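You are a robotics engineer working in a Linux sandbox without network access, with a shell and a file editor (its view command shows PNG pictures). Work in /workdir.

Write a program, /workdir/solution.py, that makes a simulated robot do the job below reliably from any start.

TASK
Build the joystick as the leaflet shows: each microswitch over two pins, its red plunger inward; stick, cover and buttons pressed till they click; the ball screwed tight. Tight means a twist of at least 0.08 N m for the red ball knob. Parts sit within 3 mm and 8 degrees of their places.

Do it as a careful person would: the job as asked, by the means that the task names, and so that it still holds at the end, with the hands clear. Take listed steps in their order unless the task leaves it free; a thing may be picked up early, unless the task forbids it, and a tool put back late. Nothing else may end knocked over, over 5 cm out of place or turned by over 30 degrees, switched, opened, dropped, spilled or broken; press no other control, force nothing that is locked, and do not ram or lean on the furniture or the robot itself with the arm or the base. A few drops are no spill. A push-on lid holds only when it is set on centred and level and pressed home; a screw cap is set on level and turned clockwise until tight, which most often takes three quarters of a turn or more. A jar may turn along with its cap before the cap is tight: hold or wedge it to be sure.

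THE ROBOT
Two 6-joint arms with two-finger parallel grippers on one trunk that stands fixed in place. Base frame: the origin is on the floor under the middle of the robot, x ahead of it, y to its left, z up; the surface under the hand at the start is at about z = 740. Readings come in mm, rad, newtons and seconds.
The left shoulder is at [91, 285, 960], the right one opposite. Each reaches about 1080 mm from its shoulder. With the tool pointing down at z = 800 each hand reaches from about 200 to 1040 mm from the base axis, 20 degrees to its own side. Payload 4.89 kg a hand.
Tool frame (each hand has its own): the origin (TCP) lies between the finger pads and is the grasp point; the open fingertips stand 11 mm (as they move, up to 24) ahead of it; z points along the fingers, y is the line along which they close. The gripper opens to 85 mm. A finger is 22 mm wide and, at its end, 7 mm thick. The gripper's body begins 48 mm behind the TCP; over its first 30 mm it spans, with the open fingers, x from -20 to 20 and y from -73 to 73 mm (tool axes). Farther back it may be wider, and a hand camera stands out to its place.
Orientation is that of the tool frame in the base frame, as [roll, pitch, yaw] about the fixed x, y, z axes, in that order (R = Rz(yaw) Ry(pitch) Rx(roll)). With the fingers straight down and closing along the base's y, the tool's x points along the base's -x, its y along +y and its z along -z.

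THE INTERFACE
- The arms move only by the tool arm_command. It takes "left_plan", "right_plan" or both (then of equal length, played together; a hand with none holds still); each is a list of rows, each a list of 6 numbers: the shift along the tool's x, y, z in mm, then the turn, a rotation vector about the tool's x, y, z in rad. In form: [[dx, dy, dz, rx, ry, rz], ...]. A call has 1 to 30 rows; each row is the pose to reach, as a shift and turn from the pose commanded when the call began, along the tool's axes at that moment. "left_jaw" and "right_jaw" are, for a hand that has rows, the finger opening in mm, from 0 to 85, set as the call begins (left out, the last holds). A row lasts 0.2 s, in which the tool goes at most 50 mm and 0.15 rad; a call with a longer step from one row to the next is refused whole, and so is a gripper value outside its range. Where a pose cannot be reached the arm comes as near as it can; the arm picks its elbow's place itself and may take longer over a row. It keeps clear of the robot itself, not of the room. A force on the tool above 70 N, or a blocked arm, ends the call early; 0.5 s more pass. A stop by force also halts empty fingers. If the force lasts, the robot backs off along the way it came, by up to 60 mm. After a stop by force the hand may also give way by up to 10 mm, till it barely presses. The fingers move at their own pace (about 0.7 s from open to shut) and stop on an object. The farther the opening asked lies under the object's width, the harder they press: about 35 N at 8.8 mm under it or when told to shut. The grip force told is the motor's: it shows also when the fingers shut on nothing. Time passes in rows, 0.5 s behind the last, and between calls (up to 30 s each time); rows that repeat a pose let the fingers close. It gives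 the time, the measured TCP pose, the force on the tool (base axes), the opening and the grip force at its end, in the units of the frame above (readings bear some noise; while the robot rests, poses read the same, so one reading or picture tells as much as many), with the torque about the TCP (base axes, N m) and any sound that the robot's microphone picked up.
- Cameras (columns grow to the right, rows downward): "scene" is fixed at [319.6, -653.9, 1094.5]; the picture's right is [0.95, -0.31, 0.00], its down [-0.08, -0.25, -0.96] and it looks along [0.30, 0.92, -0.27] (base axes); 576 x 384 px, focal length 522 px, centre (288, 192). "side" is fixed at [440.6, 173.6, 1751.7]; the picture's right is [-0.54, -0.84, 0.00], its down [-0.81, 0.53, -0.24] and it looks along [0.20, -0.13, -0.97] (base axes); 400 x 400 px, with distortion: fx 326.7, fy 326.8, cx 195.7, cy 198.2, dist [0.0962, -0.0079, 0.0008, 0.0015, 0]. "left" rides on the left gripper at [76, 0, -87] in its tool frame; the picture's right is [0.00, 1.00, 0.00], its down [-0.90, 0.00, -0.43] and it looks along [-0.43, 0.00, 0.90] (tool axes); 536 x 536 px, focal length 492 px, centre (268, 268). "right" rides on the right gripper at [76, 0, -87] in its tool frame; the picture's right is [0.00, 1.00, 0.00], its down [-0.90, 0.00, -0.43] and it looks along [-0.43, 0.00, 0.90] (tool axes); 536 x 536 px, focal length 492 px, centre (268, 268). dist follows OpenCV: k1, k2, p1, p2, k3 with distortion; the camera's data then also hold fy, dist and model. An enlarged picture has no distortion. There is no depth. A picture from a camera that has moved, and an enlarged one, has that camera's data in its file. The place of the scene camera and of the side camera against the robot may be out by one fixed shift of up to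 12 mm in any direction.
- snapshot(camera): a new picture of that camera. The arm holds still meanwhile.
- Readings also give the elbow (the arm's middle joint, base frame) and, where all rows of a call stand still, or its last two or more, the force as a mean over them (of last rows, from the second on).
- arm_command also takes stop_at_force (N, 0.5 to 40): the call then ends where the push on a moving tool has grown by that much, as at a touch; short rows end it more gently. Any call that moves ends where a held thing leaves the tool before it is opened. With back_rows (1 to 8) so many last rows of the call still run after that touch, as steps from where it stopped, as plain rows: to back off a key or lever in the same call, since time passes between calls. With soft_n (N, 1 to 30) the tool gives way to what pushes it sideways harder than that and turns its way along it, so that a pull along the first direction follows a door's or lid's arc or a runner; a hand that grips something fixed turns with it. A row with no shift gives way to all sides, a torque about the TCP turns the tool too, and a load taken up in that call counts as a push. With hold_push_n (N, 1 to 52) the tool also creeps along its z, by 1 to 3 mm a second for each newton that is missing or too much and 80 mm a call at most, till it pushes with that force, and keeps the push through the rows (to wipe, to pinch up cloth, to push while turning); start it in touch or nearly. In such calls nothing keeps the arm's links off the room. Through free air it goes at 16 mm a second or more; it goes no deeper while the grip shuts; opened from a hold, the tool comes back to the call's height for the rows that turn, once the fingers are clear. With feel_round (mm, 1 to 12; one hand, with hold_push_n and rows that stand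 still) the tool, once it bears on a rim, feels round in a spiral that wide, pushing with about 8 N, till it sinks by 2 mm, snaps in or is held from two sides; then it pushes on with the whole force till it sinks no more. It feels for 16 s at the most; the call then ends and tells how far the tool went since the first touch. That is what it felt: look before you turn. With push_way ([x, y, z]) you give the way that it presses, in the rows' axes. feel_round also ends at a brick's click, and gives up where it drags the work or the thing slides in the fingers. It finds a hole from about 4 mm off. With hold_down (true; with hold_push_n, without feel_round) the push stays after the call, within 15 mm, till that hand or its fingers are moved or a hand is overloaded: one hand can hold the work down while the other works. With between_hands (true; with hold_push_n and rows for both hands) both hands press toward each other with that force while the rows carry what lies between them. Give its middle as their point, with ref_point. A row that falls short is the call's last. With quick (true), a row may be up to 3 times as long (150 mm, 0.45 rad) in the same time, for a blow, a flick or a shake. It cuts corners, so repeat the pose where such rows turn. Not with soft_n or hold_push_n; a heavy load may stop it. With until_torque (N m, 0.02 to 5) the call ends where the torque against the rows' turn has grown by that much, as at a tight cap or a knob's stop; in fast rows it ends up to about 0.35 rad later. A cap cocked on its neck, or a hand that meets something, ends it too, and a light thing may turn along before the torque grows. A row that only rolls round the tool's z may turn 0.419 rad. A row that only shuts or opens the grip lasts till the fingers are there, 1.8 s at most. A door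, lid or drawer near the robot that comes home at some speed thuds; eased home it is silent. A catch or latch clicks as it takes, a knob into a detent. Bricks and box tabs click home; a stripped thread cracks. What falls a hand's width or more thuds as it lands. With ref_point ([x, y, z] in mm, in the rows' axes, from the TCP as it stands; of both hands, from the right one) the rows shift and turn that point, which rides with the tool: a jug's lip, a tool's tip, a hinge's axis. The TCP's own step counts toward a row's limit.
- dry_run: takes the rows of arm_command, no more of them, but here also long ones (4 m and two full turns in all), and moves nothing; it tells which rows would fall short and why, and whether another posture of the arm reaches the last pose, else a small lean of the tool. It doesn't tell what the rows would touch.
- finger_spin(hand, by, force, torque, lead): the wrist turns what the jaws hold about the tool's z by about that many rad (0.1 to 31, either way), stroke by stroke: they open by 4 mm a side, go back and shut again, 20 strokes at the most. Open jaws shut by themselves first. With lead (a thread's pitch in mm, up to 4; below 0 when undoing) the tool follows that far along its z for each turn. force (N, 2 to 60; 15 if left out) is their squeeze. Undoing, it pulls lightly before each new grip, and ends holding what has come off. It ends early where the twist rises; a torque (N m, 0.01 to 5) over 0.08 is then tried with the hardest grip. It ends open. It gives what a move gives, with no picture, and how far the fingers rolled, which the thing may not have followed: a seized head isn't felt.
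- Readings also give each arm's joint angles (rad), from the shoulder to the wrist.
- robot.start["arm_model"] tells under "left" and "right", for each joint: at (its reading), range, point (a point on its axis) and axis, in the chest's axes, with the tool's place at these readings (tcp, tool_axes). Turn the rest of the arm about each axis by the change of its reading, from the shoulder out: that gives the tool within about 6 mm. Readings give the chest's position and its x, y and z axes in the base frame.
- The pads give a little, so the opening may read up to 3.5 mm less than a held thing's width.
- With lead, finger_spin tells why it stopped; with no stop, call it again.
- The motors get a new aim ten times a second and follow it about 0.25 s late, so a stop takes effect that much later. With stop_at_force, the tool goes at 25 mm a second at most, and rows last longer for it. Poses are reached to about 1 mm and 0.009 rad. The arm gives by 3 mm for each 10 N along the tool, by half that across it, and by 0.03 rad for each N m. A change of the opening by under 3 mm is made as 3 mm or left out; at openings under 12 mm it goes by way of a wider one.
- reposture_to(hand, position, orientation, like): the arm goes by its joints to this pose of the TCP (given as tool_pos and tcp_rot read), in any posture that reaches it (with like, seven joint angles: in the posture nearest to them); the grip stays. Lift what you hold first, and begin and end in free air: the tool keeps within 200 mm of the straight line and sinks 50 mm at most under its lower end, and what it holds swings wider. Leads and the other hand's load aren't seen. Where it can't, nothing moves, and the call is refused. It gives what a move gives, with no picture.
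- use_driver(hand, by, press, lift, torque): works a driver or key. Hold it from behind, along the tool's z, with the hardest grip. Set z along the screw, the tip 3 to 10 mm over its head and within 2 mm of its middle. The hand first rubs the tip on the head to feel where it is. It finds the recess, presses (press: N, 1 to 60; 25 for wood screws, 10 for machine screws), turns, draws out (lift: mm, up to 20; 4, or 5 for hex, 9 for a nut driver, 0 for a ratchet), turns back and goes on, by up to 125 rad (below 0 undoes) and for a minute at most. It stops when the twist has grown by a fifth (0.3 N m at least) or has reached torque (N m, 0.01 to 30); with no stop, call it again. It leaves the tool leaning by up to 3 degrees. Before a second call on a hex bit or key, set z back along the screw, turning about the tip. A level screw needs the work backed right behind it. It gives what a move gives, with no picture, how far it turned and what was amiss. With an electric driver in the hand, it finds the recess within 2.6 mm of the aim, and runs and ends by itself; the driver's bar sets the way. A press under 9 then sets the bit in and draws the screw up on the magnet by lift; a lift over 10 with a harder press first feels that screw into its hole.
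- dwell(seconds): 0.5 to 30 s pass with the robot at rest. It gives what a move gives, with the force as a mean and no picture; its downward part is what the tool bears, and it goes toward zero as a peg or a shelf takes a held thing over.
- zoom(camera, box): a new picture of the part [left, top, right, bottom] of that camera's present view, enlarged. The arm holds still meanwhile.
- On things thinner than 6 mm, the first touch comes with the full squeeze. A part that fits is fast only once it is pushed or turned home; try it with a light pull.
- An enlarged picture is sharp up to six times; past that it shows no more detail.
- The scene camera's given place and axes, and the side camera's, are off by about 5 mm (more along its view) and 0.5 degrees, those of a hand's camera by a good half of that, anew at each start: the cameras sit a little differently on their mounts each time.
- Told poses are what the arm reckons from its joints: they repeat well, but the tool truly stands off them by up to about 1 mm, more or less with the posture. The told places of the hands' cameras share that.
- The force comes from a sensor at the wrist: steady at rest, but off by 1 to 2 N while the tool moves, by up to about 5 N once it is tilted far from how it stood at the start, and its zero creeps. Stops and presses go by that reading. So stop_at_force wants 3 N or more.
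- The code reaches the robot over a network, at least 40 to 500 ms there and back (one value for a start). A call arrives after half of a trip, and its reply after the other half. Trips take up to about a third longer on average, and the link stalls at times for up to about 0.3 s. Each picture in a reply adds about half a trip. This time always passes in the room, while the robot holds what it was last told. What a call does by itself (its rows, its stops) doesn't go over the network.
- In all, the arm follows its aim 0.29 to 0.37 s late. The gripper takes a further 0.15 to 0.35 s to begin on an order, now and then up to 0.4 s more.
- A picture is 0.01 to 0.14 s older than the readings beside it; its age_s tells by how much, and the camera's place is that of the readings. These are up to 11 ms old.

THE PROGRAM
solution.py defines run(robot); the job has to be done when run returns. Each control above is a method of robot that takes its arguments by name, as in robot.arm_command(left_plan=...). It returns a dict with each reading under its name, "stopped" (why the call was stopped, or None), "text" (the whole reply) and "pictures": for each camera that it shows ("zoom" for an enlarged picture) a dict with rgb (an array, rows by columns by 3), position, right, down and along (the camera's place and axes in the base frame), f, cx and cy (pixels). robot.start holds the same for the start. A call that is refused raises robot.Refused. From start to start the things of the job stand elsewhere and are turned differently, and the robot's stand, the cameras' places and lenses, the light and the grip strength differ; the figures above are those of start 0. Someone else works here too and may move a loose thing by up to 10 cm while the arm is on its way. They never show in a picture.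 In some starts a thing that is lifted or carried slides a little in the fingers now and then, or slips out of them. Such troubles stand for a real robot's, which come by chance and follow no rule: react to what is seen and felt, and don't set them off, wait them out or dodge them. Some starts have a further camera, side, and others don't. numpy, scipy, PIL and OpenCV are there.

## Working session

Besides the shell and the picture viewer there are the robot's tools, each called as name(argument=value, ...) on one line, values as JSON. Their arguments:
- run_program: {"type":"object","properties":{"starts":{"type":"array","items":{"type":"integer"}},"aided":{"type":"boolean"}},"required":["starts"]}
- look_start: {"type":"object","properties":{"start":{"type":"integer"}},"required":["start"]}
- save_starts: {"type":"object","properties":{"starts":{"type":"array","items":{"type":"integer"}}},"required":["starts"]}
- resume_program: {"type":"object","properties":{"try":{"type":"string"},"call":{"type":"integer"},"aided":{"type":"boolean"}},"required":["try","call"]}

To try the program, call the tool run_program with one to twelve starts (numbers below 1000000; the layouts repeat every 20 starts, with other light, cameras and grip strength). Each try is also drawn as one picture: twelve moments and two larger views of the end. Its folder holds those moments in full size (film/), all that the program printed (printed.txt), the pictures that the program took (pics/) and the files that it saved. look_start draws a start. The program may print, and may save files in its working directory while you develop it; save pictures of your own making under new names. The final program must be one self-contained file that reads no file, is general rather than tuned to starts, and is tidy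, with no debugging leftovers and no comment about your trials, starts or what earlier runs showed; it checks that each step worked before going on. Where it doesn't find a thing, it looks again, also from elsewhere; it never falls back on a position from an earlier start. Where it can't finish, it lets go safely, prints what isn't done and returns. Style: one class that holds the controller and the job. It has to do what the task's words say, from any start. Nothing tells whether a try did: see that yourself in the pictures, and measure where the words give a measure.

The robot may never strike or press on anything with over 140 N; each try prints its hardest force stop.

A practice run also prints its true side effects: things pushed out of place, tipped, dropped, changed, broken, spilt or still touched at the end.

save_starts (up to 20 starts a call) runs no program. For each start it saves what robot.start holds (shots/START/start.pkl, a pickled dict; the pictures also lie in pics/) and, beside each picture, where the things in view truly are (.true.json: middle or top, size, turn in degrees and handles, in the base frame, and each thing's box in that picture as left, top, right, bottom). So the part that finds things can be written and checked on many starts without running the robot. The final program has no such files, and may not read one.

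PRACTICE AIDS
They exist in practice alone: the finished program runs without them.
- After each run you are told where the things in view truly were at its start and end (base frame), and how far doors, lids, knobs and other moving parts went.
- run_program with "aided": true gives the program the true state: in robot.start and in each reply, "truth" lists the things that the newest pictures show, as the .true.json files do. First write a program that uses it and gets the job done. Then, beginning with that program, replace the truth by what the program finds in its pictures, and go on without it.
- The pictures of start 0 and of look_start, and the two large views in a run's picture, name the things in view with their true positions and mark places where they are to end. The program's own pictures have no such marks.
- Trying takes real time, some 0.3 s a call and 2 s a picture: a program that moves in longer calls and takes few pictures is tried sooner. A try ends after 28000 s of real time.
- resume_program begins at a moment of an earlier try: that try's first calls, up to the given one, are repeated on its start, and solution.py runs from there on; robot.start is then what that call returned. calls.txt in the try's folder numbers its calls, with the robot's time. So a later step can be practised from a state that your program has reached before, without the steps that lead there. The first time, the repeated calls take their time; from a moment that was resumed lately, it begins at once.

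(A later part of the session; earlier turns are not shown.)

run_program(starts=[100,101,102,103,104,105])

```text
start 100: the program ran to its end; ended at 776 s after 295 calls; force stops 0; side effects: none; picture: runs/026_start100/film.png
truly, at the start (base frame, mm): joystick base middle [644.0, 113.0, 761.0], turned -102.0 degrees; microswitch middle [784.0, -30.0, 745.0], turned 39.0 degrees; microswitch middle [518.0, 142.0, 745.0], turned 70.0 degrees; microswitch middle [552.0, -108.0, 745.0], turned 148.0 degrees; microswitch middle [553.0, -3.0, 745.0], turned -86.0 degrees; yellow gate plate middle [759.0, 64.0, 744.0], turned -90.0 degrees; white dust washer middle [494.0, -2.0, 746.0], turned 9.0 degrees; steel stick middle [774.0, -141.0, 778.0], turned -81.0 degrees; joystick cover middle [586.0, 326.0, 764.0], turned 26.0 degrees; red fire button middle [762.0, 315.0, 755.0], turned -139.0 degrees; red fire button middle [754.0, 374.0, 755.0], turned -63.0 degrees; red ball knob middle [642.0, -126.0, 758.0], turned -26.0 degrees; black memory pack middle [625.0, -245.0, 753.0], turned -4.0 degrees; white mailer left inner wall middle [595.0, -341.0, 741.0], turned to 0.0 degrees (shut 90.0, open 0.0); pink stick holder middle [663.0, -14.0, 747.0], turned -90.0 degrees; white mailer left wall top middle [595.0, -370.0, 741.0], turned to 0.0 degrees (shut 90.0, open 0.0)
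truly, at the end (base frame, mm): joystick base middle [644.0, 113.0, 761.0], turned -102.0 degrees; microswitch middle [659.0, 99.0, 766.0], turned 78.0 degrees; microswitch middle [628.0, 96.0, 766.0], turned -12.0 degrees; microswitch middle [624.0, 127.0, 766.0], turned -102.0 degrees; microswitch middle [655.0, 131.0, 766.0], turned 167.0 degrees; yellow gate plate middle [642.0, 113.0, 775.0], turned -102.0 degrees; white dust washer middle [642.0, 114.0, 806.0], turned 27.0 degrees; steel stick middle [642.0, 113.0, 791.0], turned -16.0 degrees; joystick cover middle [642.0, 113.0, 776.0], turned -102.0 degrees; red fire button middle [669.0, 58.0, 785.0], turned -166.0 degrees; red fire button middle [689.0, 152.0, 785.0], turned -90.0 degrees; red ball knob middle [642.0, 114.0, 837.0], turned -9.0 degrees; pink stick holder middle [663.0, -14.0, 747.0], turned -90.0 degrees; joystick leaflet middle [966.0, 152.0, 873.0], turned -76.0 degrees; brass thumb nut middle [600.0, 713.0, 746.0], turned 90.0 degrees; brass thumb nut middle [662.0, 713.0, 746.0], turned 90.0 degrees
truly, parts that move: white mailer left inner wall turns from 90 (shut) to 0 (open) degrees: 0 at the start, 0 to 0 on the way, 0 at the end; white mailer left wall top turns from 90 (shut) to 0 (open) degrees: 0 at the start, 0 to 0 on the way, 0 at the end; white mailer left front ear turns from 90 (shut) to 0 (open) degrees: -0 at the start, -0 to -0 on the way, -0 at the end; white mailer left outer wall turns from 90 (shut) to 0 (open) degrees: -0 at the start, -0 to -0 on the way, -0 at the end; white mailer left back ear turns from 90 (shut) to 0 (open) degrees: 0 at the start, 0 to 0 on the way, 0 at the end; white mailer left lid wing turns from 90 (shut) to 0 (open) degrees: 0 at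 the start, 0 to 0 on the way, 0 at the end; white mailer front wall turns from 90 (shut) to 0 (open) degrees: 0 at the start, 0 to 0 on the way, 0 at the end
Mishap: the cover slipped out.

start 101: the program ran to its end; ended at 812 s after 336 calls; force stops 0; side effects: none; picture: runs/026_start101/film.png
truly, at the start (base frame, mm): joystick base middle [543.0, -41.0, 761.0], turned -86.0 degrees; microswitch middle [628.0, -345.0, 745.0], turned -137.0 degrees; microswitch middle [512.0, -261.0, 745.0], turned 162.0 degrees; microswitch middle [416.0, -145.0, 745.0], turned -162.0 degrees; microswitch middle [362.0, -197.0, 745.0], turned 31.0 degrees; yellow gate plate middle [679.0, -235.0, 744.0], turned 78.0 degrees; white dust washer middle [656.0, 19.0, 746.0], turned 90.0 degrees; steel stick middle [493.0, -217.0, 778.0], turned 19.0 degrees; joystick cover middle [437.0, 141.0, 764.0], turned 93.0 degrees; red fire button middle [572.0, 163.0, 755.0], turned -68.0 degrees; red fire button middle [648.0, 131.0, 755.0], turned -163.0 degrees; red ball knob middle [388.0, -77.0, 758.0], turned -26.0 degrees; black memory pack middle [525.0, -395.0, 753.0], turned -4.0 degrees; pink stick holder middle [563.0, -164.0, 747.0], turned -90.0 degrees; white mailer left inner wall middle [495.0, -491.0, 741.0], turned to 0.0 degrees (shut 90.0, open 0.0); white mailer left back ear middle [577.0, -555.0, 741.0], turned to 0.0 degrees (shut 90.0, open 0.0)
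truly, at the end (base frame, mm): joystick base middle [543.0, -42.0, 761.0], turned -86.0 degrees; microswitch middle [521.0, -34.0, 766.0], turned -86.0 degrees; microswitch middle [562.0, -50.0, 766.0], turned 94.0 degrees; microswitch middle [549.0, -21.0, 766.0], turned -175.0 degrees; microswitch middle [533.0, -62.0, 766.0], turned 6.0 degrees; yellow gate plate middle [541.0, -42.0, 775.0], turned 94.0 degrees; white dust washer middle [541.0, -41.0, 806.0], turned 80.0 degrees; steel stick middle [541.0, -42.0, 791.0], turned 0.0 degrees; joystick cover middle [541.0, -42.0, 776.0], turned -86.0 degrees; red fire button middle [582.0, -87.0, 785.0], turned -94.0 degrees; red fire button middle [575.0, 9.0, 785.0], turned -174.0 degrees; red ball knob middle [541.0, -41.0, 837.0], turned -40.0 degrees; pink stick holder middle [563.0, -164.0, 747.0], turned -90.0 degrees; brass thumb nut middle [500.0, 563.0, 746.0], turned 90.0 degrees; brass thumb nut middle [562.0, 563.0, 746.0], turned 90.0 degrees; pink bar rest middle [590.0, 628.0, 747.0], turned -90.0 degrees
truly, parts that move: white mailer left inner wall turns from 90 (shut) to 0 (open) degrees: 0 at the start, 0 to 0 on the way, 0 at the end; white mailer left back ear turns from 90 (shut) to 0 (open) degrees: 0 at the start, 0 to 0 on the way, 0 at the end; white mailer left wall top turns from 90 (shut) to 0 (open) degrees: 0 at the start, 0 to 0 on the way, 0 at the end; white mailer left outer wall turns from 90 (shut) to 0 (open) degrees: -0 at the start, -0 to -0 on the way, -0 at the end; white mailer left front ear turns from 90 (shut) to 0 (open) degrees: -0 at the start, -0 to -0 on the way, -0 at the end; white mailer left lid wing turns from 90 (shut) to 0 (open) degrees: 0 at the start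, 0 to 0 on the way, 0 at the end
Mishap: the switch is not where it was.
Mishap: the stick slipped out.

start 102: the program ran to its end; ended at 629 s after 252 calls; force stops 0; side effects: none; picture: runs/026_start102/film.png
truly, at the start (base frame, mm): joystick base middle [538.0, 21.0, 761.0], turned -171.0 degrees; microswitch middle [562.0, -211.0, 745.0], turned 179.0 degrees; microswitch middle [403.0, -270.0, 745.0], turned -34.0 degrees; microswitch middle [699.0, -2.0, 745.0], turned 58.0 degrees; microswitch middle [636.0, -306.0, 745.0], turned 37.0 degrees; yellow gate plate middle [691.0, -175.0, 744.0], turned 86.0 degrees; white dust washer middle [584.0, 157.0, 746.0], turned 137.0 degrees; steel stick middle [481.0, -228.0, 778.0], turned -27.0 degrees; joystick cover middle [476.0, 179.0, 764.0], turned -89.0 degrees; red fire button middle [695.0, 172.0, 755.0], turned 16.0 degrees; red fire button middle [771.0, 239.0, 755.0], turned 33.0 degrees; red ball knob middle [660.0, -75.0, 758.0], turned -45.0 degrees; pink stick holder middle [613.0, -164.0, 747.0], turned -90.0 degrees; black memory pack middle [575.0, -395.0, 753.0], turned -4.0 degrees; brass thumb nut middle [612.0, 563.0, 746.0], turned 90.0 degrees; brass thumb nut middle [550.0, 563.0, 746.0], turned 90.0 degrees
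truly, at the end (base frame, mm): joystick base middle [538.0, 21.0, 761.0], turned -171.0 degrees; microswitch middle [544.0, 44.0, 766.0], turned -173.0 degrees; microswitch middle [531.0, 2.0, 766.0], turned 7.0 degrees; microswitch middle [516.0, 29.0, 766.0], turned -81.0 degrees; microswitch middle [559.0, 17.0, 766.0], turned 99.0 degrees; yellow gate plate middle [537.0, 23.0, 775.0], turned 9.0 degrees; white dust washer middle [538.0, 23.0, 806.0], turned 115.0 degrees; steel stick middle [537.0, 23.0, 791.0], turned 5.0 degrees; joystick cover middle [537.0, 23.0, 776.0], turned -171.0 degrees; red fire button middle [591.0, -7.0, 785.0], turned 9.0 degrees; red fire button middle [496.0, -22.0, 785.0], turned -3.0 degrees; red ball knob middle [537.0, 23.0, 837.0], turned -40.0 degrees; brass thumb nut middle [550.0, 563.0, 746.0], turned 90.0 degrees; pink stick holder middle [613.0, -164.0, 747.0], turned -90.0 degrees; brass thumb nut middle [612.0, 563.0, 746.0], turned 90.0 degrees; holding bar middle [640.0, 628.0, 758.0], turned -90.0 degrees
truly, parts that move: white mailer left front ear turns from 90 (shut) to 0 (open) degrees: -0 at the start, -0 to -0 on the way, -0 at the end; white mailer left inner wall turns from 90 (shut) to 0 (open) degrees: 0 at the start, 0 to 0 on the way, 0 at the end; white mailer left wall top turns from 90 (shut) to 0 (open) degrees: 0 at the start, 0 to 0 on the way, 0 at the end; white mailer left outer wall turns from 90 (shut) to 0 (open) degrees: -0 at the start, -0 to -0 on the way, -0 at the end

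start 103: the program ran to its end; ended at 911 s after 377 calls; force stops 0; side effects: none; picture: runs/026_start103/film.png
truly, at the start (base frame, mm): joystick base middle [570.0, 94.0, 761.0], turned -88.0 degrees; microswitch middle [739.0, -83.0, 745.0], turned 110.0 degrees; microswitch middle [451.0, -158.0, 745.0], turned -91.0 degrees; microswitch middle [470.0, -103.0, 745.0], turned 25.0 degrees; microswitch middle [447.0, 87.0, 745.0], turned 49.0 degrees; yellow gate plate middle [744.0, 133.0, 744.0], turned 85.0 degrees; white dust washer middle [709.0, -152.0, 746.0], turned -140.0 degrees; steel stick middle [655.0, 210.0, 778.0], turned -156.0 degrees; joystick cover middle [491.0, 290.0, 764.0], turned -7.0 degrees; red fire button middle [654.0, 260.0, 755.0], turned 113.0 degrees; red fire button middle [662.0, 318.0, 755.0], turned -70.0 degrees; red ball knob middle [599.0, -193.0, 758.0], turned 3.0 degrees; pink stick holder middle [613.0, -64.0, 747.0], turned -90.0 degrees; black memory pack middle [575.0, -295.0, 753.0], turned -4.0 degrees; white mailer left inner wall middle [545.0, -391.0, 741.0], turned to 0.0 degrees (shut 90.0, open 0.0); white mailer left wall top middle [545.0, -420.0, 741.0], turned to 0.0 degrees (shut 90.0, open 0.0)
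truly, at the end (base frame, mm): joystick base middle [570.0, 94.0, 761.0], turned -88.0 degrees; microswitch middle [548.0, 102.0, 766.0], turned -88.0 degrees; microswitch middle [577.0, 114.0, 766.0], turned -176.0 degrees; microswitch middle [559.0, 73.0, 766.0], turned 3.0 degrees; microswitch middle [588.0, 85.0, 766.0], turned 92.0 degrees; yellow gate plate middle [568.0, 94.0, 775.0], turned 92.0 degrees; white dust washer middle [569.0, 94.0, 806.0], turned -125.0 degrees; steel stick middle [568.0, 93.0, 791.0], turned 178.0 degrees; joystick cover middle [568.0, 94.0, 776.0], turned -88.0 degrees; red fire button middle [608.0, 47.0, 785.0], turned 85.0 degrees; red fire button middle [604.0, 143.0, 785.0], turned -113.0 degrees; red ball knob middle [568.0, 93.0, 837.0], turned 30.0 degrees; pink stick holder middle [613.0, -64.0, 747.0], turned -90.0 degrees; joystick leaflet middle [906.0, -38.0, 873.0], turned -97.0 degrees; black memory pack middle [575.0, -295.0, 753.0], turned -4.0 degrees
truly, parts that move: white mailer left inner wall turns from 90 (shut) to 0 (open) degrees: 0 at the start, 0 to 0 on the way, 0 at the end; white mailer left wall top turns from 90 (shut) to 0 (open) degrees: 0 at the start, 0 to 0 on the way, 0 at the end; white mailer left front ear turns from 90 (shut) to 0 (open) degrees: -0 at the start, -0 to -0 on the way, -0 at the end; white mailer front wall turns from 90 (shut) to 0 (open) degrees: 0 at the start, 0 to 0 on the way, 0 at the end; white mailer left outer wall turns from 90 (shut) to 0 (open) degrees: -0 at the start, -0 to -0 on the way, -0 at the end; white mailer left lid wing turns from 90 (shut) to 0 (open) degrees: 0 at the start, 0 to 0 on the way, 0 at the end; white mailer left back ear turns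 from 90 (shut) to 0 (open) degrees: 0 at the start, 0 to 0 on the way, 0 at the end
Mishap: the switch slipped out.
Mishap: the switch is not where it was.
Mishap: the plate slipped out.

start 104: the program ran to its end; ended at 734 s after 296 calls; force stops 0; side effects: none; picture: runs/026_start104/film.png
truly, at the start (base frame, mm): joystick base middle [504.0, 52.0, 761.0], turned 96.0 degrees; microswitch middle [522.0, -133.0, 745.0], turned -121.0 degrees; microswitch middle [392.0, -105.0, 745.0], turned 83.0 degrees; microswitch middle [383.0, -212.0, 745.0], turned -76.0 degrees; microswitch middle [402.0, 206.0, 745.0], turned 5.0 degrees; yellow gate plate middle [655.0, 127.0, 744.0], turned -73.0 degrees; white dust washer middle [460.0, -181.0, 746.0], turned 120.0 degrees; steel stick middle [401.0, 11.0, 778.0], turned 105.0 degrees; joystick cover middle [539.0, 289.0, 764.0], turned 79.0 degrees; red fire button middle [585.0, -132.0, 755.0], turned -111.0 degrees; red fire button middle [552.0, 172.0, 755.0], turned 61.0 degrees; red ball knob middle [478.0, -62.0, 758.0], turned 161.0 degrees; white mailer left back ear middle [577.0, -455.0, 741.0], turned to 0.0 degrees (shut 90.0, open 0.0); black memory pack middle [525.0, -295.0, 753.0], turned -4.0 degrees; white mailer left inner wall middle [495.0, -391.0, 741.0], turned to 0.0 degrees (shut 90.0, open 0.0); white mailer left wall top middle [495.0, -420.0, 741.0], turned to 0.0 degrees (shut 90.0, open 0.0)
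truly, at the end (base frame, mm): joystick base middle [504.0, 52.0, 761.0], turned 96.0 degrees; microswitch middle [513.0, 73.0, 766.0], turned -176.0 degrees; microswitch middle [498.0, 32.0, 766.0], turned 7.0 degrees; microswitch middle [526.0, 46.0, 766.0], turned 96.0 degrees; microswitch middle [485.0, 60.0, 766.0], turned -84.0 degrees; yellow gate plate middle [505.0, 53.0, 775.0], turned -84.0 degrees; white dust washer middle [506.0, 53.0, 806.0], turned 141.0 degrees; steel stick middle [506.0, 53.0, 791.0], turned 92.0 degrees; joystick cover middle [506.0, 53.0, 776.0], turned 96.0 degrees; red fire button middle [473.0, 1.0, 785.0], turned -90.0 degrees; red fire button middle [463.0, 96.0, 785.0], turned 67.0 degrees; red ball knob middle [506.0, 53.0, 837.0], turned 118.0 degrees; pink stick holder middle [563.0, -64.0, 747.0], turned -90.0 degrees; brass thumb nut middle [500.0, 663.0, 746.0], turned 90.0 degrees; brass thumb nut middle [562.0, 663.0, 746.0], turned 90.0 degrees; joystick leaflet middle [838.0, 111.0, 873.0], turned -98.0 degrees
truly, parts that move: white mailer left back ear turns from 90 (shut) to 0 (open) degrees: 0 at the start, 0 to 0 on the way, 0 at the end; white mailer left inner wall turns from 90 (shut) to 0 (open) degrees: 0 at the start, 0 to 0 on the way, 0 at the end; white mailer left wall top turns from 90 (shut) to 0 (open) degrees: 0 at the start, 0 to 0 on the way, 0 at the end; white mailer left front ear turns from 90 (shut) to 0 (open) degrees: -0 at the start, -0 to -0 on the way, -0 at the end; white mailer left outer wall turns from 90 (shut) to 0 (open) degrees: -0 at the start, -0 to -0 on the way, -0 at the end; white mailer front wall turns from 90 (shut) to 0 (open) degrees: 0 at the start, 0 to 0 on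 the way, 0 at the end
Mishap: the switch is not where it was.

start 105: the program ran to its end; ended at 675 s after 273 calls; force stops 0; side effects: none; picture: runs/026_start105/film.png
truly, at the start (base frame, mm): joystick base middle [653.0, 65.0, 761.0], turned -85.0 degrees; microswitch middle [513.0, -240.0, 745.0], turned 136.0 degrees; microswitch middle [792.0, -57.0, 745.0], turned -63.0 degrees; microswitch middle [557.0, -135.0, 745.0], turned -18.0 degrees; microswitch middle [660.0, -132.0, 745.0], turned -54.0 degrees; yellow gate plate middle [780.0, 221.0, 744.0], turned -95.0 degrees; white dust washer middle [604.0, -212.0, 746.0], turned 130.0 degrees; steel stick middle [515.0, -6.0, 778.0], turned -24.0 degrees; joystick cover middle [602.0, 248.0, 764.0], turned 108.0 degrees; red fire button middle [484.0, 79.0, 755.0], turned 32.0 degrees; red fire button middle [768.0, 113.0, 755.0], turned -63.0 degrees; red ball knob middle [780.0, 16.0, 758.0], turned -138.0 degrees; black memory pack middle [625.0, -295.0, 753.0], turned -4.0 degrees; white mailer left inner wall middle [595.0, -391.0, 741.0], turned to 0.0 degrees (shut 90.0, open 0.0); white mailer left wall top middle [595.0, -420.0, 741.0], turned to 0.0 degrees (shut 90.0, open 0.0); white mailer left front ear middle [513.0, -455.0, 741.0], turned to -0.0 degrees (shut 90.0, open 0.0)
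truly, at the end (base frame, mm): joystick base middle [654.0, 64.0, 761.0], turned -85.0 degrees; microswitch middle [660.0, 84.0, 766.0], turned -175.0 degrees; microswitch middle [631.0, 72.0, 766.0], turned -85.0 degrees; microswitch middle [644.0, 43.0, 766.0], turned 4.0 degrees; microswitch middle [673.0, 56.0, 766.0], turned 95.0 degrees; yellow gate plate middle [652.0, 63.0, 775.0], turned 94.0 degrees; white dust washer middle [652.0, 64.0, 806.0], turned 164.0 degrees; steel stick middle [652.0, 64.0, 791.0], turned 1.0 degrees; joystick cover middle [652.0, 64.0, 776.0], turned -85.0 degrees; red fire button middle [685.0, 115.0, 785.0], turned 37.0 degrees; red fire button middle [694.0, 19.0, 785.0], turned -72.0 degrees; red ball knob middle [652.0, 64.0, 837.0], turned -118.0 degrees; pink stick holder middle [663.0, -64.0, 747.0], turned -90.0 degrees; joystick leaflet middle [949.0, 99.0, 873.0], turned -91.0 degrees; black memory pack middle [625.0, -295.0, 753.0], turned -4.0 degrees
truly, parts that move: white mailer left inner wall turns from 90 (shut) to 0 (open) degrees: 0 at the start, 0 to 0 on the way, 0 at the end; white mailer left wall top turns from 90 (shut) to 0 (open) degrees: 0 at the start, 0 to 0 on the way, 0 at the end; white mailer left front ear turns from 90 (shut) to 0 (open) degrees: -0 at the start, -0 to -0 on the way, -0 at the end; white mailer front wall turns from 90 (shut) to 0 (open) degrees: 0 at the start, 0 to 0 on the way, 0 at the end; white mailer left outer wall turns from 90 (shut) to 0 (open) degrees: -0 at the start, -0 to -0 on the way, -0 at the end
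```

View /workdir/runs/026_start103/film.png

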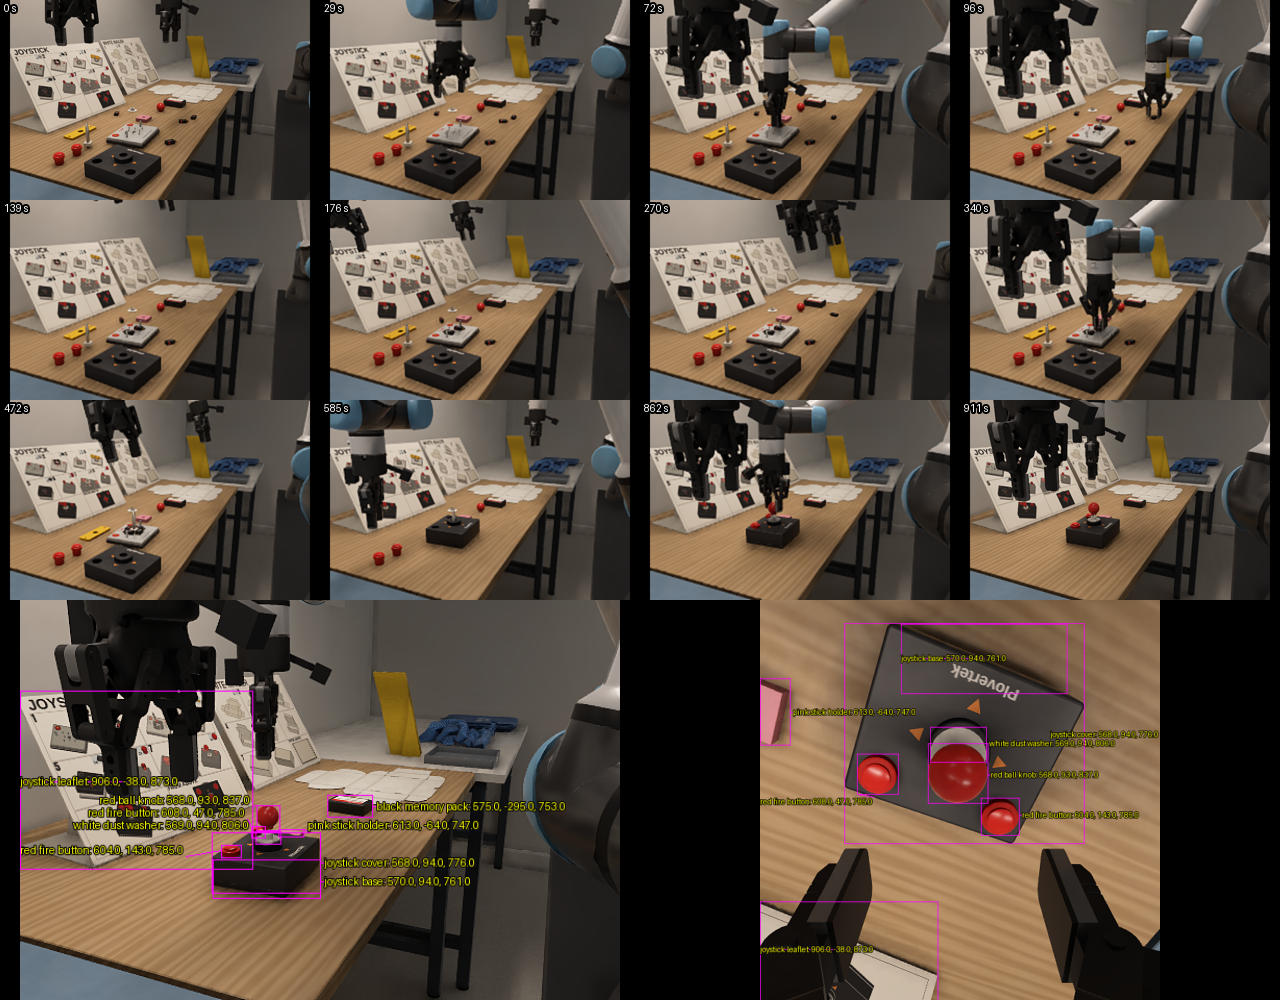

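```bash
cd /workdir && ls runs/026_start104 runs/026_start104/pics | head -60; head -70 runs/026_start104/calls.txt | cut -c1-150; cat runs/026_start104/printed.txt
```

```text
runs/026_start104:
calls.txt
film
film.png
pics
printed.txt
solution.py

runs/026_start104/pics:
000_left.json
000_left.png
000_right.json
000_right.png
000_scene.json
000_scene.png
000_side.json
000_side.png
002_left.json
002_left.png
003_right.json
003_right.png
007_left.json
007_left.png
008_right.json
008_right.png
012_zoom.json
012_zoom.png
015_zoom.json
015_zoom.png
018_zoom.json
018_zoom.png
022_zoom.json
022_zoom.png
024_zoom.json
024_zoom.png
027_zoom.json
027_zoom.png
029_right.json
029_right.png
033_zoom.json
033_zoom.png
042_right.json
042_right.png
043_zoom.json
043_zoom.png
054_right.json
054_right.png
056_right.json
056_right.png
060_zoom.json
060_zoom.png
064_left.json
064_left.png
065_right.json
065_right.png
068_left.json
068_left.png
069_right.json
069_right.png
073_right.json
1 2.7 s arm_command
2 3.1 s snapshot
3 6.6 s snapshot
4 12.5 s arm_command
5 12.8 s snapshot
6 16.4 s snapshot
7 23.1 s arm_command
8 27.8 s arm_command
9 28.2 s zoom
10 32.2 s arm_command
11 32.6 s zoom
12 36.7 s arm_command
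13 37.0 s zoom
14 41.1 s arm_command
15 45.4 s arm_command
16 45.7 s zoom
17 49.8 s arm_command
18 50.2 s zoom
19 54.2 s arm_command
20 54.5 s zoom
21 58.0 s arm_command
22 58.4 s snapshot
23 60.5 s arm_command
24 62.8 s arm_command
25 63.1 s zoom
26 64.8 s arm_command
27 66.2 s arm_command
28 68.5 s arm_command
29 70.2 s arm_command
30 71.9 s arm_command
31 74.7 s arm_command
32 75.0 s snapshot
33 75.6 s zoom
34 77.4 s arm_command
35 79.7 s arm_command
36 81.1 s arm_command
37 83.7 s arm_command
38 85.6 s arm_command
39 87.3 s arm_command
40 89.1 s arm_command
41 89.5 s snapshot
42 93.3 s arm_command
43 93.9 s snapshot
44 96.0 s arm_command
45 98.3 s arm_command
46 98.7 s zoom
47 100.6 s arm_command
48 104.6 s arm_command
49 105.0 s snapshot
50 108.4 s snapshot
51 114.8 s arm_command
52 115.1 s snapshot
53 118.9 s snapshot
54 126.1 s arm_command
55 129.9 s arm_command
56 130.3 s snapshot
57 132.5 s arm_command
58 134.7 s arm_command
59 135.1 s zoom
60 137.7 s arm_command
61 139.5 s arm_command
62 141.6 s arm_command
63 145.0 s arm_command
64 145.3 s snapshot
65 145.9 s zoom
66 150.1 s arm_command
67 151.6 s arm_command
68 154.3 s arm_command
69 156.1 s arm_command
70 157.9 s arm_command
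Mishap: the switch is not where it was.
```

```bash
cd /workdir && python3 -c "
import cv2,numpy as np
d='runs/026_start104/pics/'
ims=[cv2.resize(cv2.imread(d+n+'.png'),(400,400)) for n in ['008_right','056_right','060_zoom','069_right']]
cv2.imwrite('/tmp/m.png',np.hstack(ims))"
```

```text
(no output)
```

View /tmp/m.png

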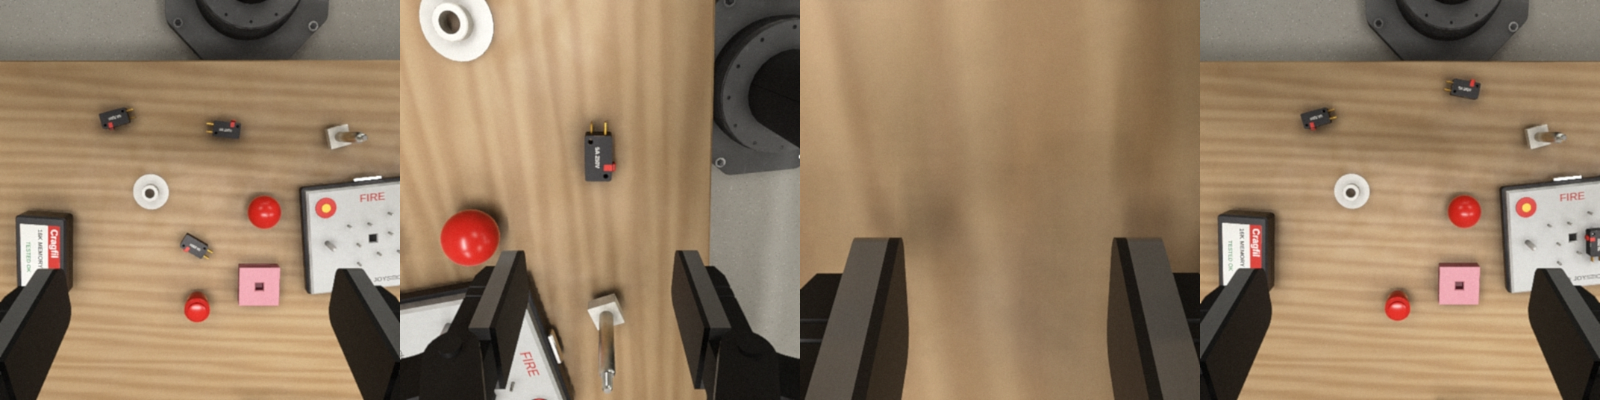

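run_program(starts=[106,107,108,109,110,111])

```text
start 106: the program ran to its end; ended at 551 s after 247 calls; force stops 0; side effects: none; picture: runs/027_start106/film.png
truly, at the start (base frame, mm): joystick base middle [640.0, -7.0, 761.0], turned 89.0 degrees; microswitch middle [505.0, -143.0, 745.0], turned 95.0 degrees; microswitch middle [565.0, -311.0, 745.0], turned -39.0 degrees; microswitch middle [475.0, -57.0, 745.0], turned 54.0 degrees; microswitch middle [500.0, 29.0, 745.0], turned 24.0 degrees; yellow gate plate middle [746.0, 1.0, 744.0], turned -91.0 degrees; white dust washer middle [721.0, -256.0, 746.0], turned -77.0 degrees; steel stick middle [591.0, -228.0, 778.0], turned -4.0 degrees; joystick cover middle [578.0, 175.0, 764.0], turned 174.0 degrees; red fire button middle [801.0, 136.0, 755.0], turned -30.0 degrees; red fire button middle [876.0, 154.0, 755.0], turned 52.0 degrees; red ball knob middle [518.0, -256.0, 758.0], turned 177.0 degrees; black memory pack middle [625.0, -395.0, 753.0], turned -4.0 degrees; pink stick holder middle [663.0, -164.0, 747.0], turned -90.0 degrees; joystick leaflet middle [912.0, -150.0, 873.0], turned -84.0 degrees; white mailer left inner wall middle [595.0, -491.0, 741.0], turned to 0.0 degrees (shut 90.0, open 0.0)
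truly, at the end (base frame, mm): joystick base middle [640.0, -6.0, 761.0], turned 89.0 degrees; microswitch middle [651.0, 14.0, 766.0], turned 179.0 degrees; microswitch middle [662.0, -16.0, 766.0], turned 90.0 degrees; microswitch middle [632.0, -26.0, 766.0], turned 0.0 degrees; microswitch middle [622.0, 3.0, 766.0], turned -92.0 degrees; yellow gate plate middle [642.0, -7.0, 775.0], turned -91.0 degrees; white dust washer middle [642.0, -6.0, 806.0], turned -48.0 degrees; steel stick middle [642.0, -7.0, 791.0], turned -4.0 degrees; joystick cover middle [642.0, -6.0, 776.0], turned 89.0 degrees; red fire button middle [603.0, -54.0, 785.0], turned -45.0 degrees; red fire button middle [604.0, 42.0, 785.0], turned 21.0 degrees; red ball knob middle [642.0, -7.0, 837.0], turned -156.0 degrees; pink stick holder middle [663.0, -164.0, 747.0], turned -90.0 degrees; brass thumb nut middle [600.0, 563.0, 746.0], turned 90.0 degrees; joystick leaflet middle [912.0, -150.0, 873.0], turned -84.0 degrees; brass thumb nut middle [662.0, 563.0, 746.0], turned 90.0 degrees
truly, parts that move: white mailer left inner wall turns from 90 (shut) to 0 (open) degrees: 0 at the start, 0 to 0 on the way, 0 at the end; white mailer left wall top turns from 90 (shut) to 0 (open) degrees: 0 at the start, 0 to 0 on the way, 0 at the end; white mailer left back ear turns from 90 (shut) to 0 (open) degrees: 0 at the start, 0 to 0 on the way, 0 at the end

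start 107: the program ran to its end; ended at 651 s after 274 calls; force stops 0; side effects: none; picture: runs/027_start107/film.png
truly, at the start (base frame, mm): joystick base middle [610.0, 110.0, 761.0], turned -90.0 degrees; microswitch middle [504.0, 120.0, 745.0], turned -110.0 degrees; microswitch middle [559.0, -169.0, 745.0], turned -32.0 degrees; microswitch middle [483.0, 231.0, 745.0], turned -102.0 degrees; microswitch middle [728.0, -28.0, 745.0], turned 55.0 degrees; yellow gate plate middle [764.0, 104.0, 744.0], turned -84.0 degrees; white dust washer middle [543.0, -109.0, 746.0], turned 91.0 degrees; steel stick middle [783.0, -113.0, 778.0], turned -150.0 degrees; joystick cover middle [657.0, 405.0, 764.0], turned 141.0 degrees; red fire button middle [569.0, 250.0, 755.0], turned 150.0 degrees; red fire button middle [811.0, 334.0, 755.0], turned 180.0 degrees; red ball knob middle [698.0, -104.0, 758.0], turned -135.0 degrees; pink stick holder middle [663.0, -14.0, 747.0], turned -90.0 degrees; black memory pack middle [625.0, -245.0, 753.0], turned -4.0 degrees; white mailer left inner wall middle [595.0, -341.0, 741.0], turned to 0.0 degrees (shut 90.0, open 0.0); white mailer left wall top middle [595.0, -370.0, 741.0], turned to 0.0 degrees (shut 90.0, open 0.0)
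truly, at the end (base frame, mm): joystick base middle [610.0, 109.0, 761.0], turned -90.0 degrees; microswitch middle [588.0, 119.0, 766.0], turned -90.0 degrees; microswitch middle [599.0, 89.0, 766.0], turned 1.0 degrees; microswitch middle [618.0, 129.0, 766.0], turned -179.0 degrees; microswitch middle [628.0, 99.0, 766.0], turned 91.0 degrees; yellow gate plate middle [608.0, 109.0, 775.0], turned -90.0 degrees; white dust washer middle [608.0, 110.0, 806.0], turned 104.0 degrees; steel stick middle [608.0, 109.0, 791.0], turned -94.0 degrees; joystick cover middle [608.0, 109.0, 776.0], turned -90.0 degrees; red fire button middle [646.0, 61.0, 785.0], turned 135.0 degrees; red fire button middle [646.0, 157.0, 785.0], turned 165.0 degrees; red ball knob middle [608.0, 109.0, 837.0], turned -124.0 degrees; pink stick holder middle [663.0, -14.0, 747.0], turned -90.0 degrees; brass thumb nut middle [600.0, 713.0, 746.0], turned 90.0 degrees; joystick leaflet middle [969.0, 133.0, 873.0], turned -98.0 degrees; brass thumb nut middle [662.0, 713.0, 746.0], turned 90.0 degrees
truly, parts that move: white mailer left inner wall turns from 90 (shut) to 0 (open) degrees: 0 at the start, 0 to 0 on the way, 0 at the end; white mailer left wall top turns from 90 (shut) to 0 (open) degrees: 0 at the start, 0 to 0 on the way, 0 at the end; white mailer front wall turns from 90 (shut) to 0 (open) degrees: 0 at the start, 0 to 0 on the way, 0 at the end; white mailer left front ear turns from 90 (shut) to 0 (open) degrees: -0 at the start, -0 to -0 on the way, -0 at the end; white mailer left outer wall turns from 90 (shut) to 0 (open) degrees: -0 at the start, -0 to -0 on the way, -0 at the end
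Mishap: the switch is not where it was.

start 108: the program ran to its end; ended at 662 s after 264 calls; force stops 0; side effects: none; picture: runs/027_start108/film.png
truly, at the start (base frame, mm): joystick base middle [615.0, 70.0, 761.0], turned -86.0 degrees; microswitch middle [488.0, -128.0, 745.0], turned 65.0 degrees; microswitch middle [422.0, -123.0, 745.0], turned 80.0 degrees; microswitch middle [443.0, -55.0, 745.0], turned 82.0 degrees; microswitch middle [747.0, -72.0, 745.0], turned -27.0 degrees; yellow gate plate middle [692.0, 220.0, 744.0], turned -149.0 degrees; white dust washer middle [592.0, -154.0, 746.0], turned 74.0 degrees; steel stick middle [740.0, -25.0, 778.0], turned -68.0 degrees; joystick cover middle [501.0, 273.0, 764.0], turned 158.0 degrees; red fire button middle [491.0, 151.0, 755.0], turned 106.0 degrees; red fire button middle [682.0, 355.0, 755.0], turned 22.0 degrees; red ball knob middle [729.0, 55.0, 758.0], turned 13.0 degrees; black memory pack middle [575.0, -295.0, 753.0], turned -4.0 degrees; white mailer left inner wall middle [545.0, -391.0, 741.0], turned to 0.0 degrees (shut 90.0, open 0.0); white mailer left back ear middle [627.0, -455.0, 741.0], turned to 0.0 degrees (shut 90.0, open 0.0); white mailer left wall top middle [545.0, -420.0, 741.0], turned to 0.0 degrees (shut 90.0, open 0.0)
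truly, at the end (base frame, mm): joystick base middle [615.0, 70.0, 761.0], turned -86.0 degrees; microswitch middle [634.0, 62.0, 766.0], turned 93.0 degrees; microswitch middle [621.0, 90.0, 766.0], turned -176.0 degrees; microswitch middle [593.0, 78.0, 766.0], turned -87.0 degrees; microswitch middle [605.0, 49.0, 766.0], turned 3.0 degrees; yellow gate plate middle [613.0, 69.0, 775.0], turned 93.0 degrees; white dust washer middle [613.0, 69.0, 806.0], turned 94.0 degrees; steel stick middle [613.0, 69.0, 791.0], turned -90.0 degrees; joystick cover middle [613.0, 70.0, 776.0], turned -86.0 degrees; red fire button middle [648.0, 120.0, 785.0], turned 109.0 degrees; red fire button middle [654.0, 24.0, 785.0], turned -4.0 degrees; red ball knob middle [613.0, 69.0, 837.0], turned -1.0 degrees; pink stick holder middle [613.0, -64.0, 747.0], turned -90.0 degrees; white mailer left front ear middle [463.0, -455.0, 741.0], turned to -0.0 degrees (shut 90.0, open 0.0); white mailer front wall middle [462.0, -570.0, 741.0], turned to 0.0 degrees (shut 90.0, open 0.0); white mailer left outer wall middle [545.0, -450.0, 741.0], turned to -0.0 degrees (shut 90.0, open 0.0)
truly, parts that move: white mailer left inner wall turns from 90 (shut) to 0 (open) degrees: 0 at the start, 0 to 0 on the way, 0 at the end; white mailer left back ear turns from 90 (shut) to 0 (open) degrees: 0 at the start, 0 to 0 on the way, 0 at the end; white mailer left wall top turns from 90 (shut) to 0 (open) degrees: 0 at the start, 0 to 0 on the way, 0 at the end; white mailer left front ear turns from 90 (shut) to 0 (open) degrees: -0 at the start, -0 to -0 on the way, -0 at the end; white mailer front wall turns from 90 (shut) to 0 (open) degrees: 0 at the start, 0 to 0 on the way, 0 at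 the end; white mailer left outer wall turns from 90 (shut) to 0 (open) degrees: -0 at the start, -0 to -0 on the way, -0 at the end
Mishap: the ball is not where it was.

start 109: the program ran to its end; ended at 550 s after 250 calls; force stops 0; side effects: none; picture: runs/027_start109/film.png
truly, at the start (base frame, mm): joystick base middle [537.0, 70.0, 761.0], turned -90.0 degrees; microswitch middle [446.0, -137.0, 745.0], turned 111.0 degrees; microswitch middle [431.0, -238.0, 745.0], turned 13.0 degrees; microswitch middle [367.0, 133.0, 745.0], turned 79.0 degrees; microswitch middle [642.0, -18.0, 745.0], turned -74.0 degrees; yellow gate plate middle [648.0, 106.0, 744.0], turned -97.0 degrees; white dust washer middle [616.0, -157.0, 746.0], turned -21.0 degrees; steel stick middle [639.0, 197.0, 778.0], turned -1.0 degrees; joystick cover middle [434.0, 256.0, 764.0], turned -97.0 degrees; red fire button middle [415.0, 85.0, 755.0], turned 9.0 degrees; red fire button middle [694.0, -31.0, 755.0], turned -67.0 degrees; red ball knob middle [460.0, -47.0, 758.0], turned -4.0 degrees; black memory pack middle [525.0, -295.0, 753.0], turned -4.0 degrees; pink stick holder middle [563.0, -64.0, 747.0], turned -90.0 degrees; white mailer left inner wall middle [495.0, -391.0, 741.0], turned to 0.0 degrees (shut 90.0, open 0.0); white mailer left back ear middle [577.0, -455.0, 741.0], turned to 0.0 degrees (shut 90.0, open 0.0)
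truly, at the end (base frame, mm): joystick base middle [537.0, 71.0, 761.0], turned -90.0 degrees; microswitch middle [545.0, 91.0, 766.0], turned -179.0 degrees; microswitch middle [525.0, 51.0, 766.0], turned 0.0 degrees; microswitch middle [555.0, 61.0, 766.0], turned 90.0 degrees; microswitch middle [515.0, 80.0, 766.0], turned -90.0 degrees; yellow gate plate middle [535.0, 71.0, 775.0], turned -90.0 degrees; white dust washer middle [535.0, 70.0, 806.0], turned -5.0 degrees; steel stick middle [535.0, 71.0, 791.0], turned -4.0 degrees; joystick cover middle [535.0, 71.0, 776.0], turned -90.0 degrees; red fire button middle [573.0, 119.0, 785.0], turned 9.0 degrees; red fire button middle [573.0, 23.0, 785.0], turned -82.0 degrees; red ball knob middle [535.0, 70.0, 837.0], turned -8.0 degrees; pink stick holder middle [563.0, -64.0, 747.0], turned -90.0 degrees; brass thumb nut middle [500.0, 663.0, 746.0], turned 90.0 degrees; brass thumb nut middle [562.0, 663.0, 746.0], turned 90.0 degrees; joystick leaflet middle [858.0, 91.0, 873.0], turned -91.0 degrees
truly, parts that move: white mailer left inner wall turns from 90 (shut) to 0 (open) degrees: 0 at the start, 0 to 0 on the way, 0 at the end; white mailer left back ear turns from 90 (shut) to 0 (open) degrees: 0 at the start, 0 to 0 on the way, 0 at the end; white mailer left front ear turns from 90 (shut) to 0 (open) degrees: -0 at the start, -0 to -0 on the way, -0 at the end; white mailer left outer wall turns from 90 (shut) to 0 (open) degrees: -0 at the start, -0 to -0 on the way, -0 at the end; white mailer left wall top turns from 90 (shut) to 0 (open) degrees: 0 at the start, 0 to 0 on the way, 0 at the end

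start 110: the program ran to its end; ended at 743 s after 312 calls; force stops 0; side effects: none; picture: runs/027_start110/film.png
truly, at the start (base frame, mm): joystick base middle [617.0, 14.0, 761.0], turned -90.0 degrees; microswitch middle [488.0, -137.0, 745.0], turned -145.0 degrees; microswitch middle [462.0, -210.0, 745.0], turned 118.0 degrees; microswitch middle [467.0, -40.0, 745.0], turned -165.0 degrees; microswitch middle [431.0, 117.0, 745.0], turned -143.0 degrees; yellow gate plate middle [676.0, -235.0, 744.0], turned 84.0 degrees; white dust washer middle [430.0, 56.0, 746.0], turned 180.0 degrees; steel stick middle [587.0, -261.0, 778.0], turned 18.0 degrees; joystick cover middle [548.0, 206.0, 764.0], turned -91.0 degrees; red fire button middle [649.0, 282.0, 755.0], turned 45.0 degrees; red fire button middle [676.0, 122.0, 755.0], turned 61.0 degrees; red ball knob middle [536.0, -266.0, 758.0], turned -88.0 degrees; pink stick holder middle [613.0, -114.0, 747.0], turned -90.0 degrees; black memory pack middle [575.0, -345.0, 753.0], turned -4.0 degrees; white mailer left inner wall middle [545.0, -441.0, 741.0], turned to 0.0 degrees (shut 90.0, open 0.0); white mailer left wall top middle [545.0, -470.0, 741.0], turned to 0.0 degrees (shut 90.0, open 0.0)
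truly, at the end (base frame, mm): joystick base middle [618.0, 14.0, 761.0], turned -90.0 degrees; microswitch middle [625.0, 34.0, 766.0], turned 178.0 degrees; microswitch middle [606.0, -6.0, 766.0], turned -1.0 degrees; microswitch middle [596.0, 24.0, 766.0], turned -89.0 degrees; microswitch middle [635.0, 5.0, 766.0], turned 90.0 degrees; yellow gate plate middle [616.0, 14.0, 775.0], turned 89.0 degrees; white dust washer middle [616.0, 15.0, 806.0], turned 179.0 degrees; steel stick middle [616.0, 14.0, 791.0], turned -4.0 degrees; joystick cover middle [616.0, 14.0, 776.0], turned -90.0 degrees; red fire button middle [653.0, -34.0, 785.0], turned 15.0 degrees; red fire button middle [654.0, 62.0, 785.0], turned 105.0 degrees; red ball knob middle [616.0, 14.0, 837.0], turned -92.0 degrees; pink stick holder middle [613.0, -114.0, 747.0], turned -90.0 degrees; joystick leaflet middle [888.0, -37.0, 873.0], turned -85.0 degrees; black memory pack middle [575.0, -345.0, 753.0], turned -4.0 degrees
truly, parts that move: white mailer left inner wall turns from 90 (shut) to 0 (open) degrees: 0 at the start, 0 to 0 on the way, 0 at the end; white mailer left wall top turns from 90 (shut) to 0 (open) degrees: 0 at the start, 0 to 0 on the way, 0 at the end; white mailer left front ear turns from 90 (shut) to 0 (open) degrees: -0 at the start, -0 to -0 on the way, -0 at the end; white mailer left outer wall turns from 90 (shut) to 0 (open) degrees: -0 at the start, -0 to -0 on the way, -0 at the end; white mailer left lid wing turns from 90 (shut) to 0 (open) degrees: 0 at the start, 0 to 0 on the way, 0 at the end; white mailer left back ear turns from 90 (shut) to 0 (open) degrees: 0 at the start, 0 to 0 on the way, 0 at the end
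Mishap: the switch slipped out.
Mishap: the switch is not where it was.

start 111: the program ran to its end; ended at 845 s after 359 calls; force stops 0; side effects: none; picture: runs/027_start111/film.png
truly, at the start (base frame, mm): joystick base middle [703.0, -22.0, 761.0], turned -75.0 degrees; microswitch middle [655.0, -146.0, 745.0], turned 86.0 degrees; microswitch middle [564.0, -86.0, 745.0], turned -123.0 degrees; microswitch middle [818.0, -199.0, 745.0], turned -11.0 degrees; microswitch middle [519.0, -229.0, 745.0], turned -135.0 degrees; yellow gate plate middle [593.0, 100.0, 744.0], turned 2.0 degrees; white dust washer middle [625.0, -202.0, 746.0], turned -95.0 degrees; steel stick middle [568.0, -168.0, 778.0], turned -136.0 degrees; joystick cover middle [634.0, 245.0, 764.0], turned -59.0 degrees; red fire button middle [848.0, 96.0, 755.0], turned 74.0 degrees; red fire button middle [771.0, 233.0, 755.0], turned 91.0 degrees; red ball knob middle [766.0, 176.0, 758.0], turned 139.0 degrees; black memory pack middle [675.0, -395.0, 753.0], turned -4.0 degrees; pink stick holder middle [713.0, -164.0, 747.0], turned -90.0 degrees; white mailer left inner wall middle [645.0, -491.0, 741.0], turned to 0.0 degrees (shut 90.0, open 0.0); white mailer left wall top middle [645.0, -520.0, 741.0], turned to 0.0 degrees (shut 90.0, open 0.0)
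truly, at the end (base frame, mm): joystick base middle [703.0, -22.0, 761.0], turned -75.0 degrees; microswitch middle [722.0, -26.0, 766.0], turned 105.0 degrees; microswitch middle [679.0, -19.0, 766.0], turned -75.0 degrees; microswitch middle [697.0, -44.0, 766.0], turned 17.0 degrees; microswitch middle [705.0, -1.0, 766.0], turned -166.0 degrees; yellow gate plate middle [701.0, -23.0, 775.0], turned -74.0 degrees; white dust washer middle [701.0, -23.0, 806.0], turned -80.0 degrees; steel stick middle [701.0, -23.0, 791.0], turned 11.0 degrees; joystick cover middle [701.0, -23.0, 776.0], turned -75.0 degrees; red fire button middle [725.0, 34.0, 785.0], turned 74.0 degrees; red fire button middle [750.0, -59.0, 785.0], turned 31.0 degrees; red ball knob middle [701.0, -23.0, 837.0], turned 105.0 degrees; pink stick holder middle [713.0, -164.0, 747.0], turned -90.0 degrees; white mailer left front ear middle [564.0, -555.0, 741.0], turned to -0.0 degrees (shut 90.0, open 0.0); joystick leaflet middle [1002.0, 9.0, 873.0], turned -93.0 degrees; white mailer left inner wall middle [645.0, -491.0, 741.0], turned to 0.0 degrees (shut 90.0, open 0.0)
truly, parts that move: white mailer left inner wall turns from 90 (shut) to 0 (open) degrees: 0 at the start, 0 to 0 on the way, 0 at the end; white mailer left wall top turns from 90 (shut) to 0 (open) degrees: 0 at the start, 0 to 0 on the way, 0 at the end; white mailer left front ear turns from 90 (shut) to 0 (open) degrees: -0 at the start, -0 to -0 on the way, -0 at the end; white mailer left outer wall turns from 90 (shut) to 0 (open) degrees: -0 at the start, -0 to -0 on the way, -0 at the end
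Mishap: the stick slipped out.
Mishap: the stick slipped out.
```

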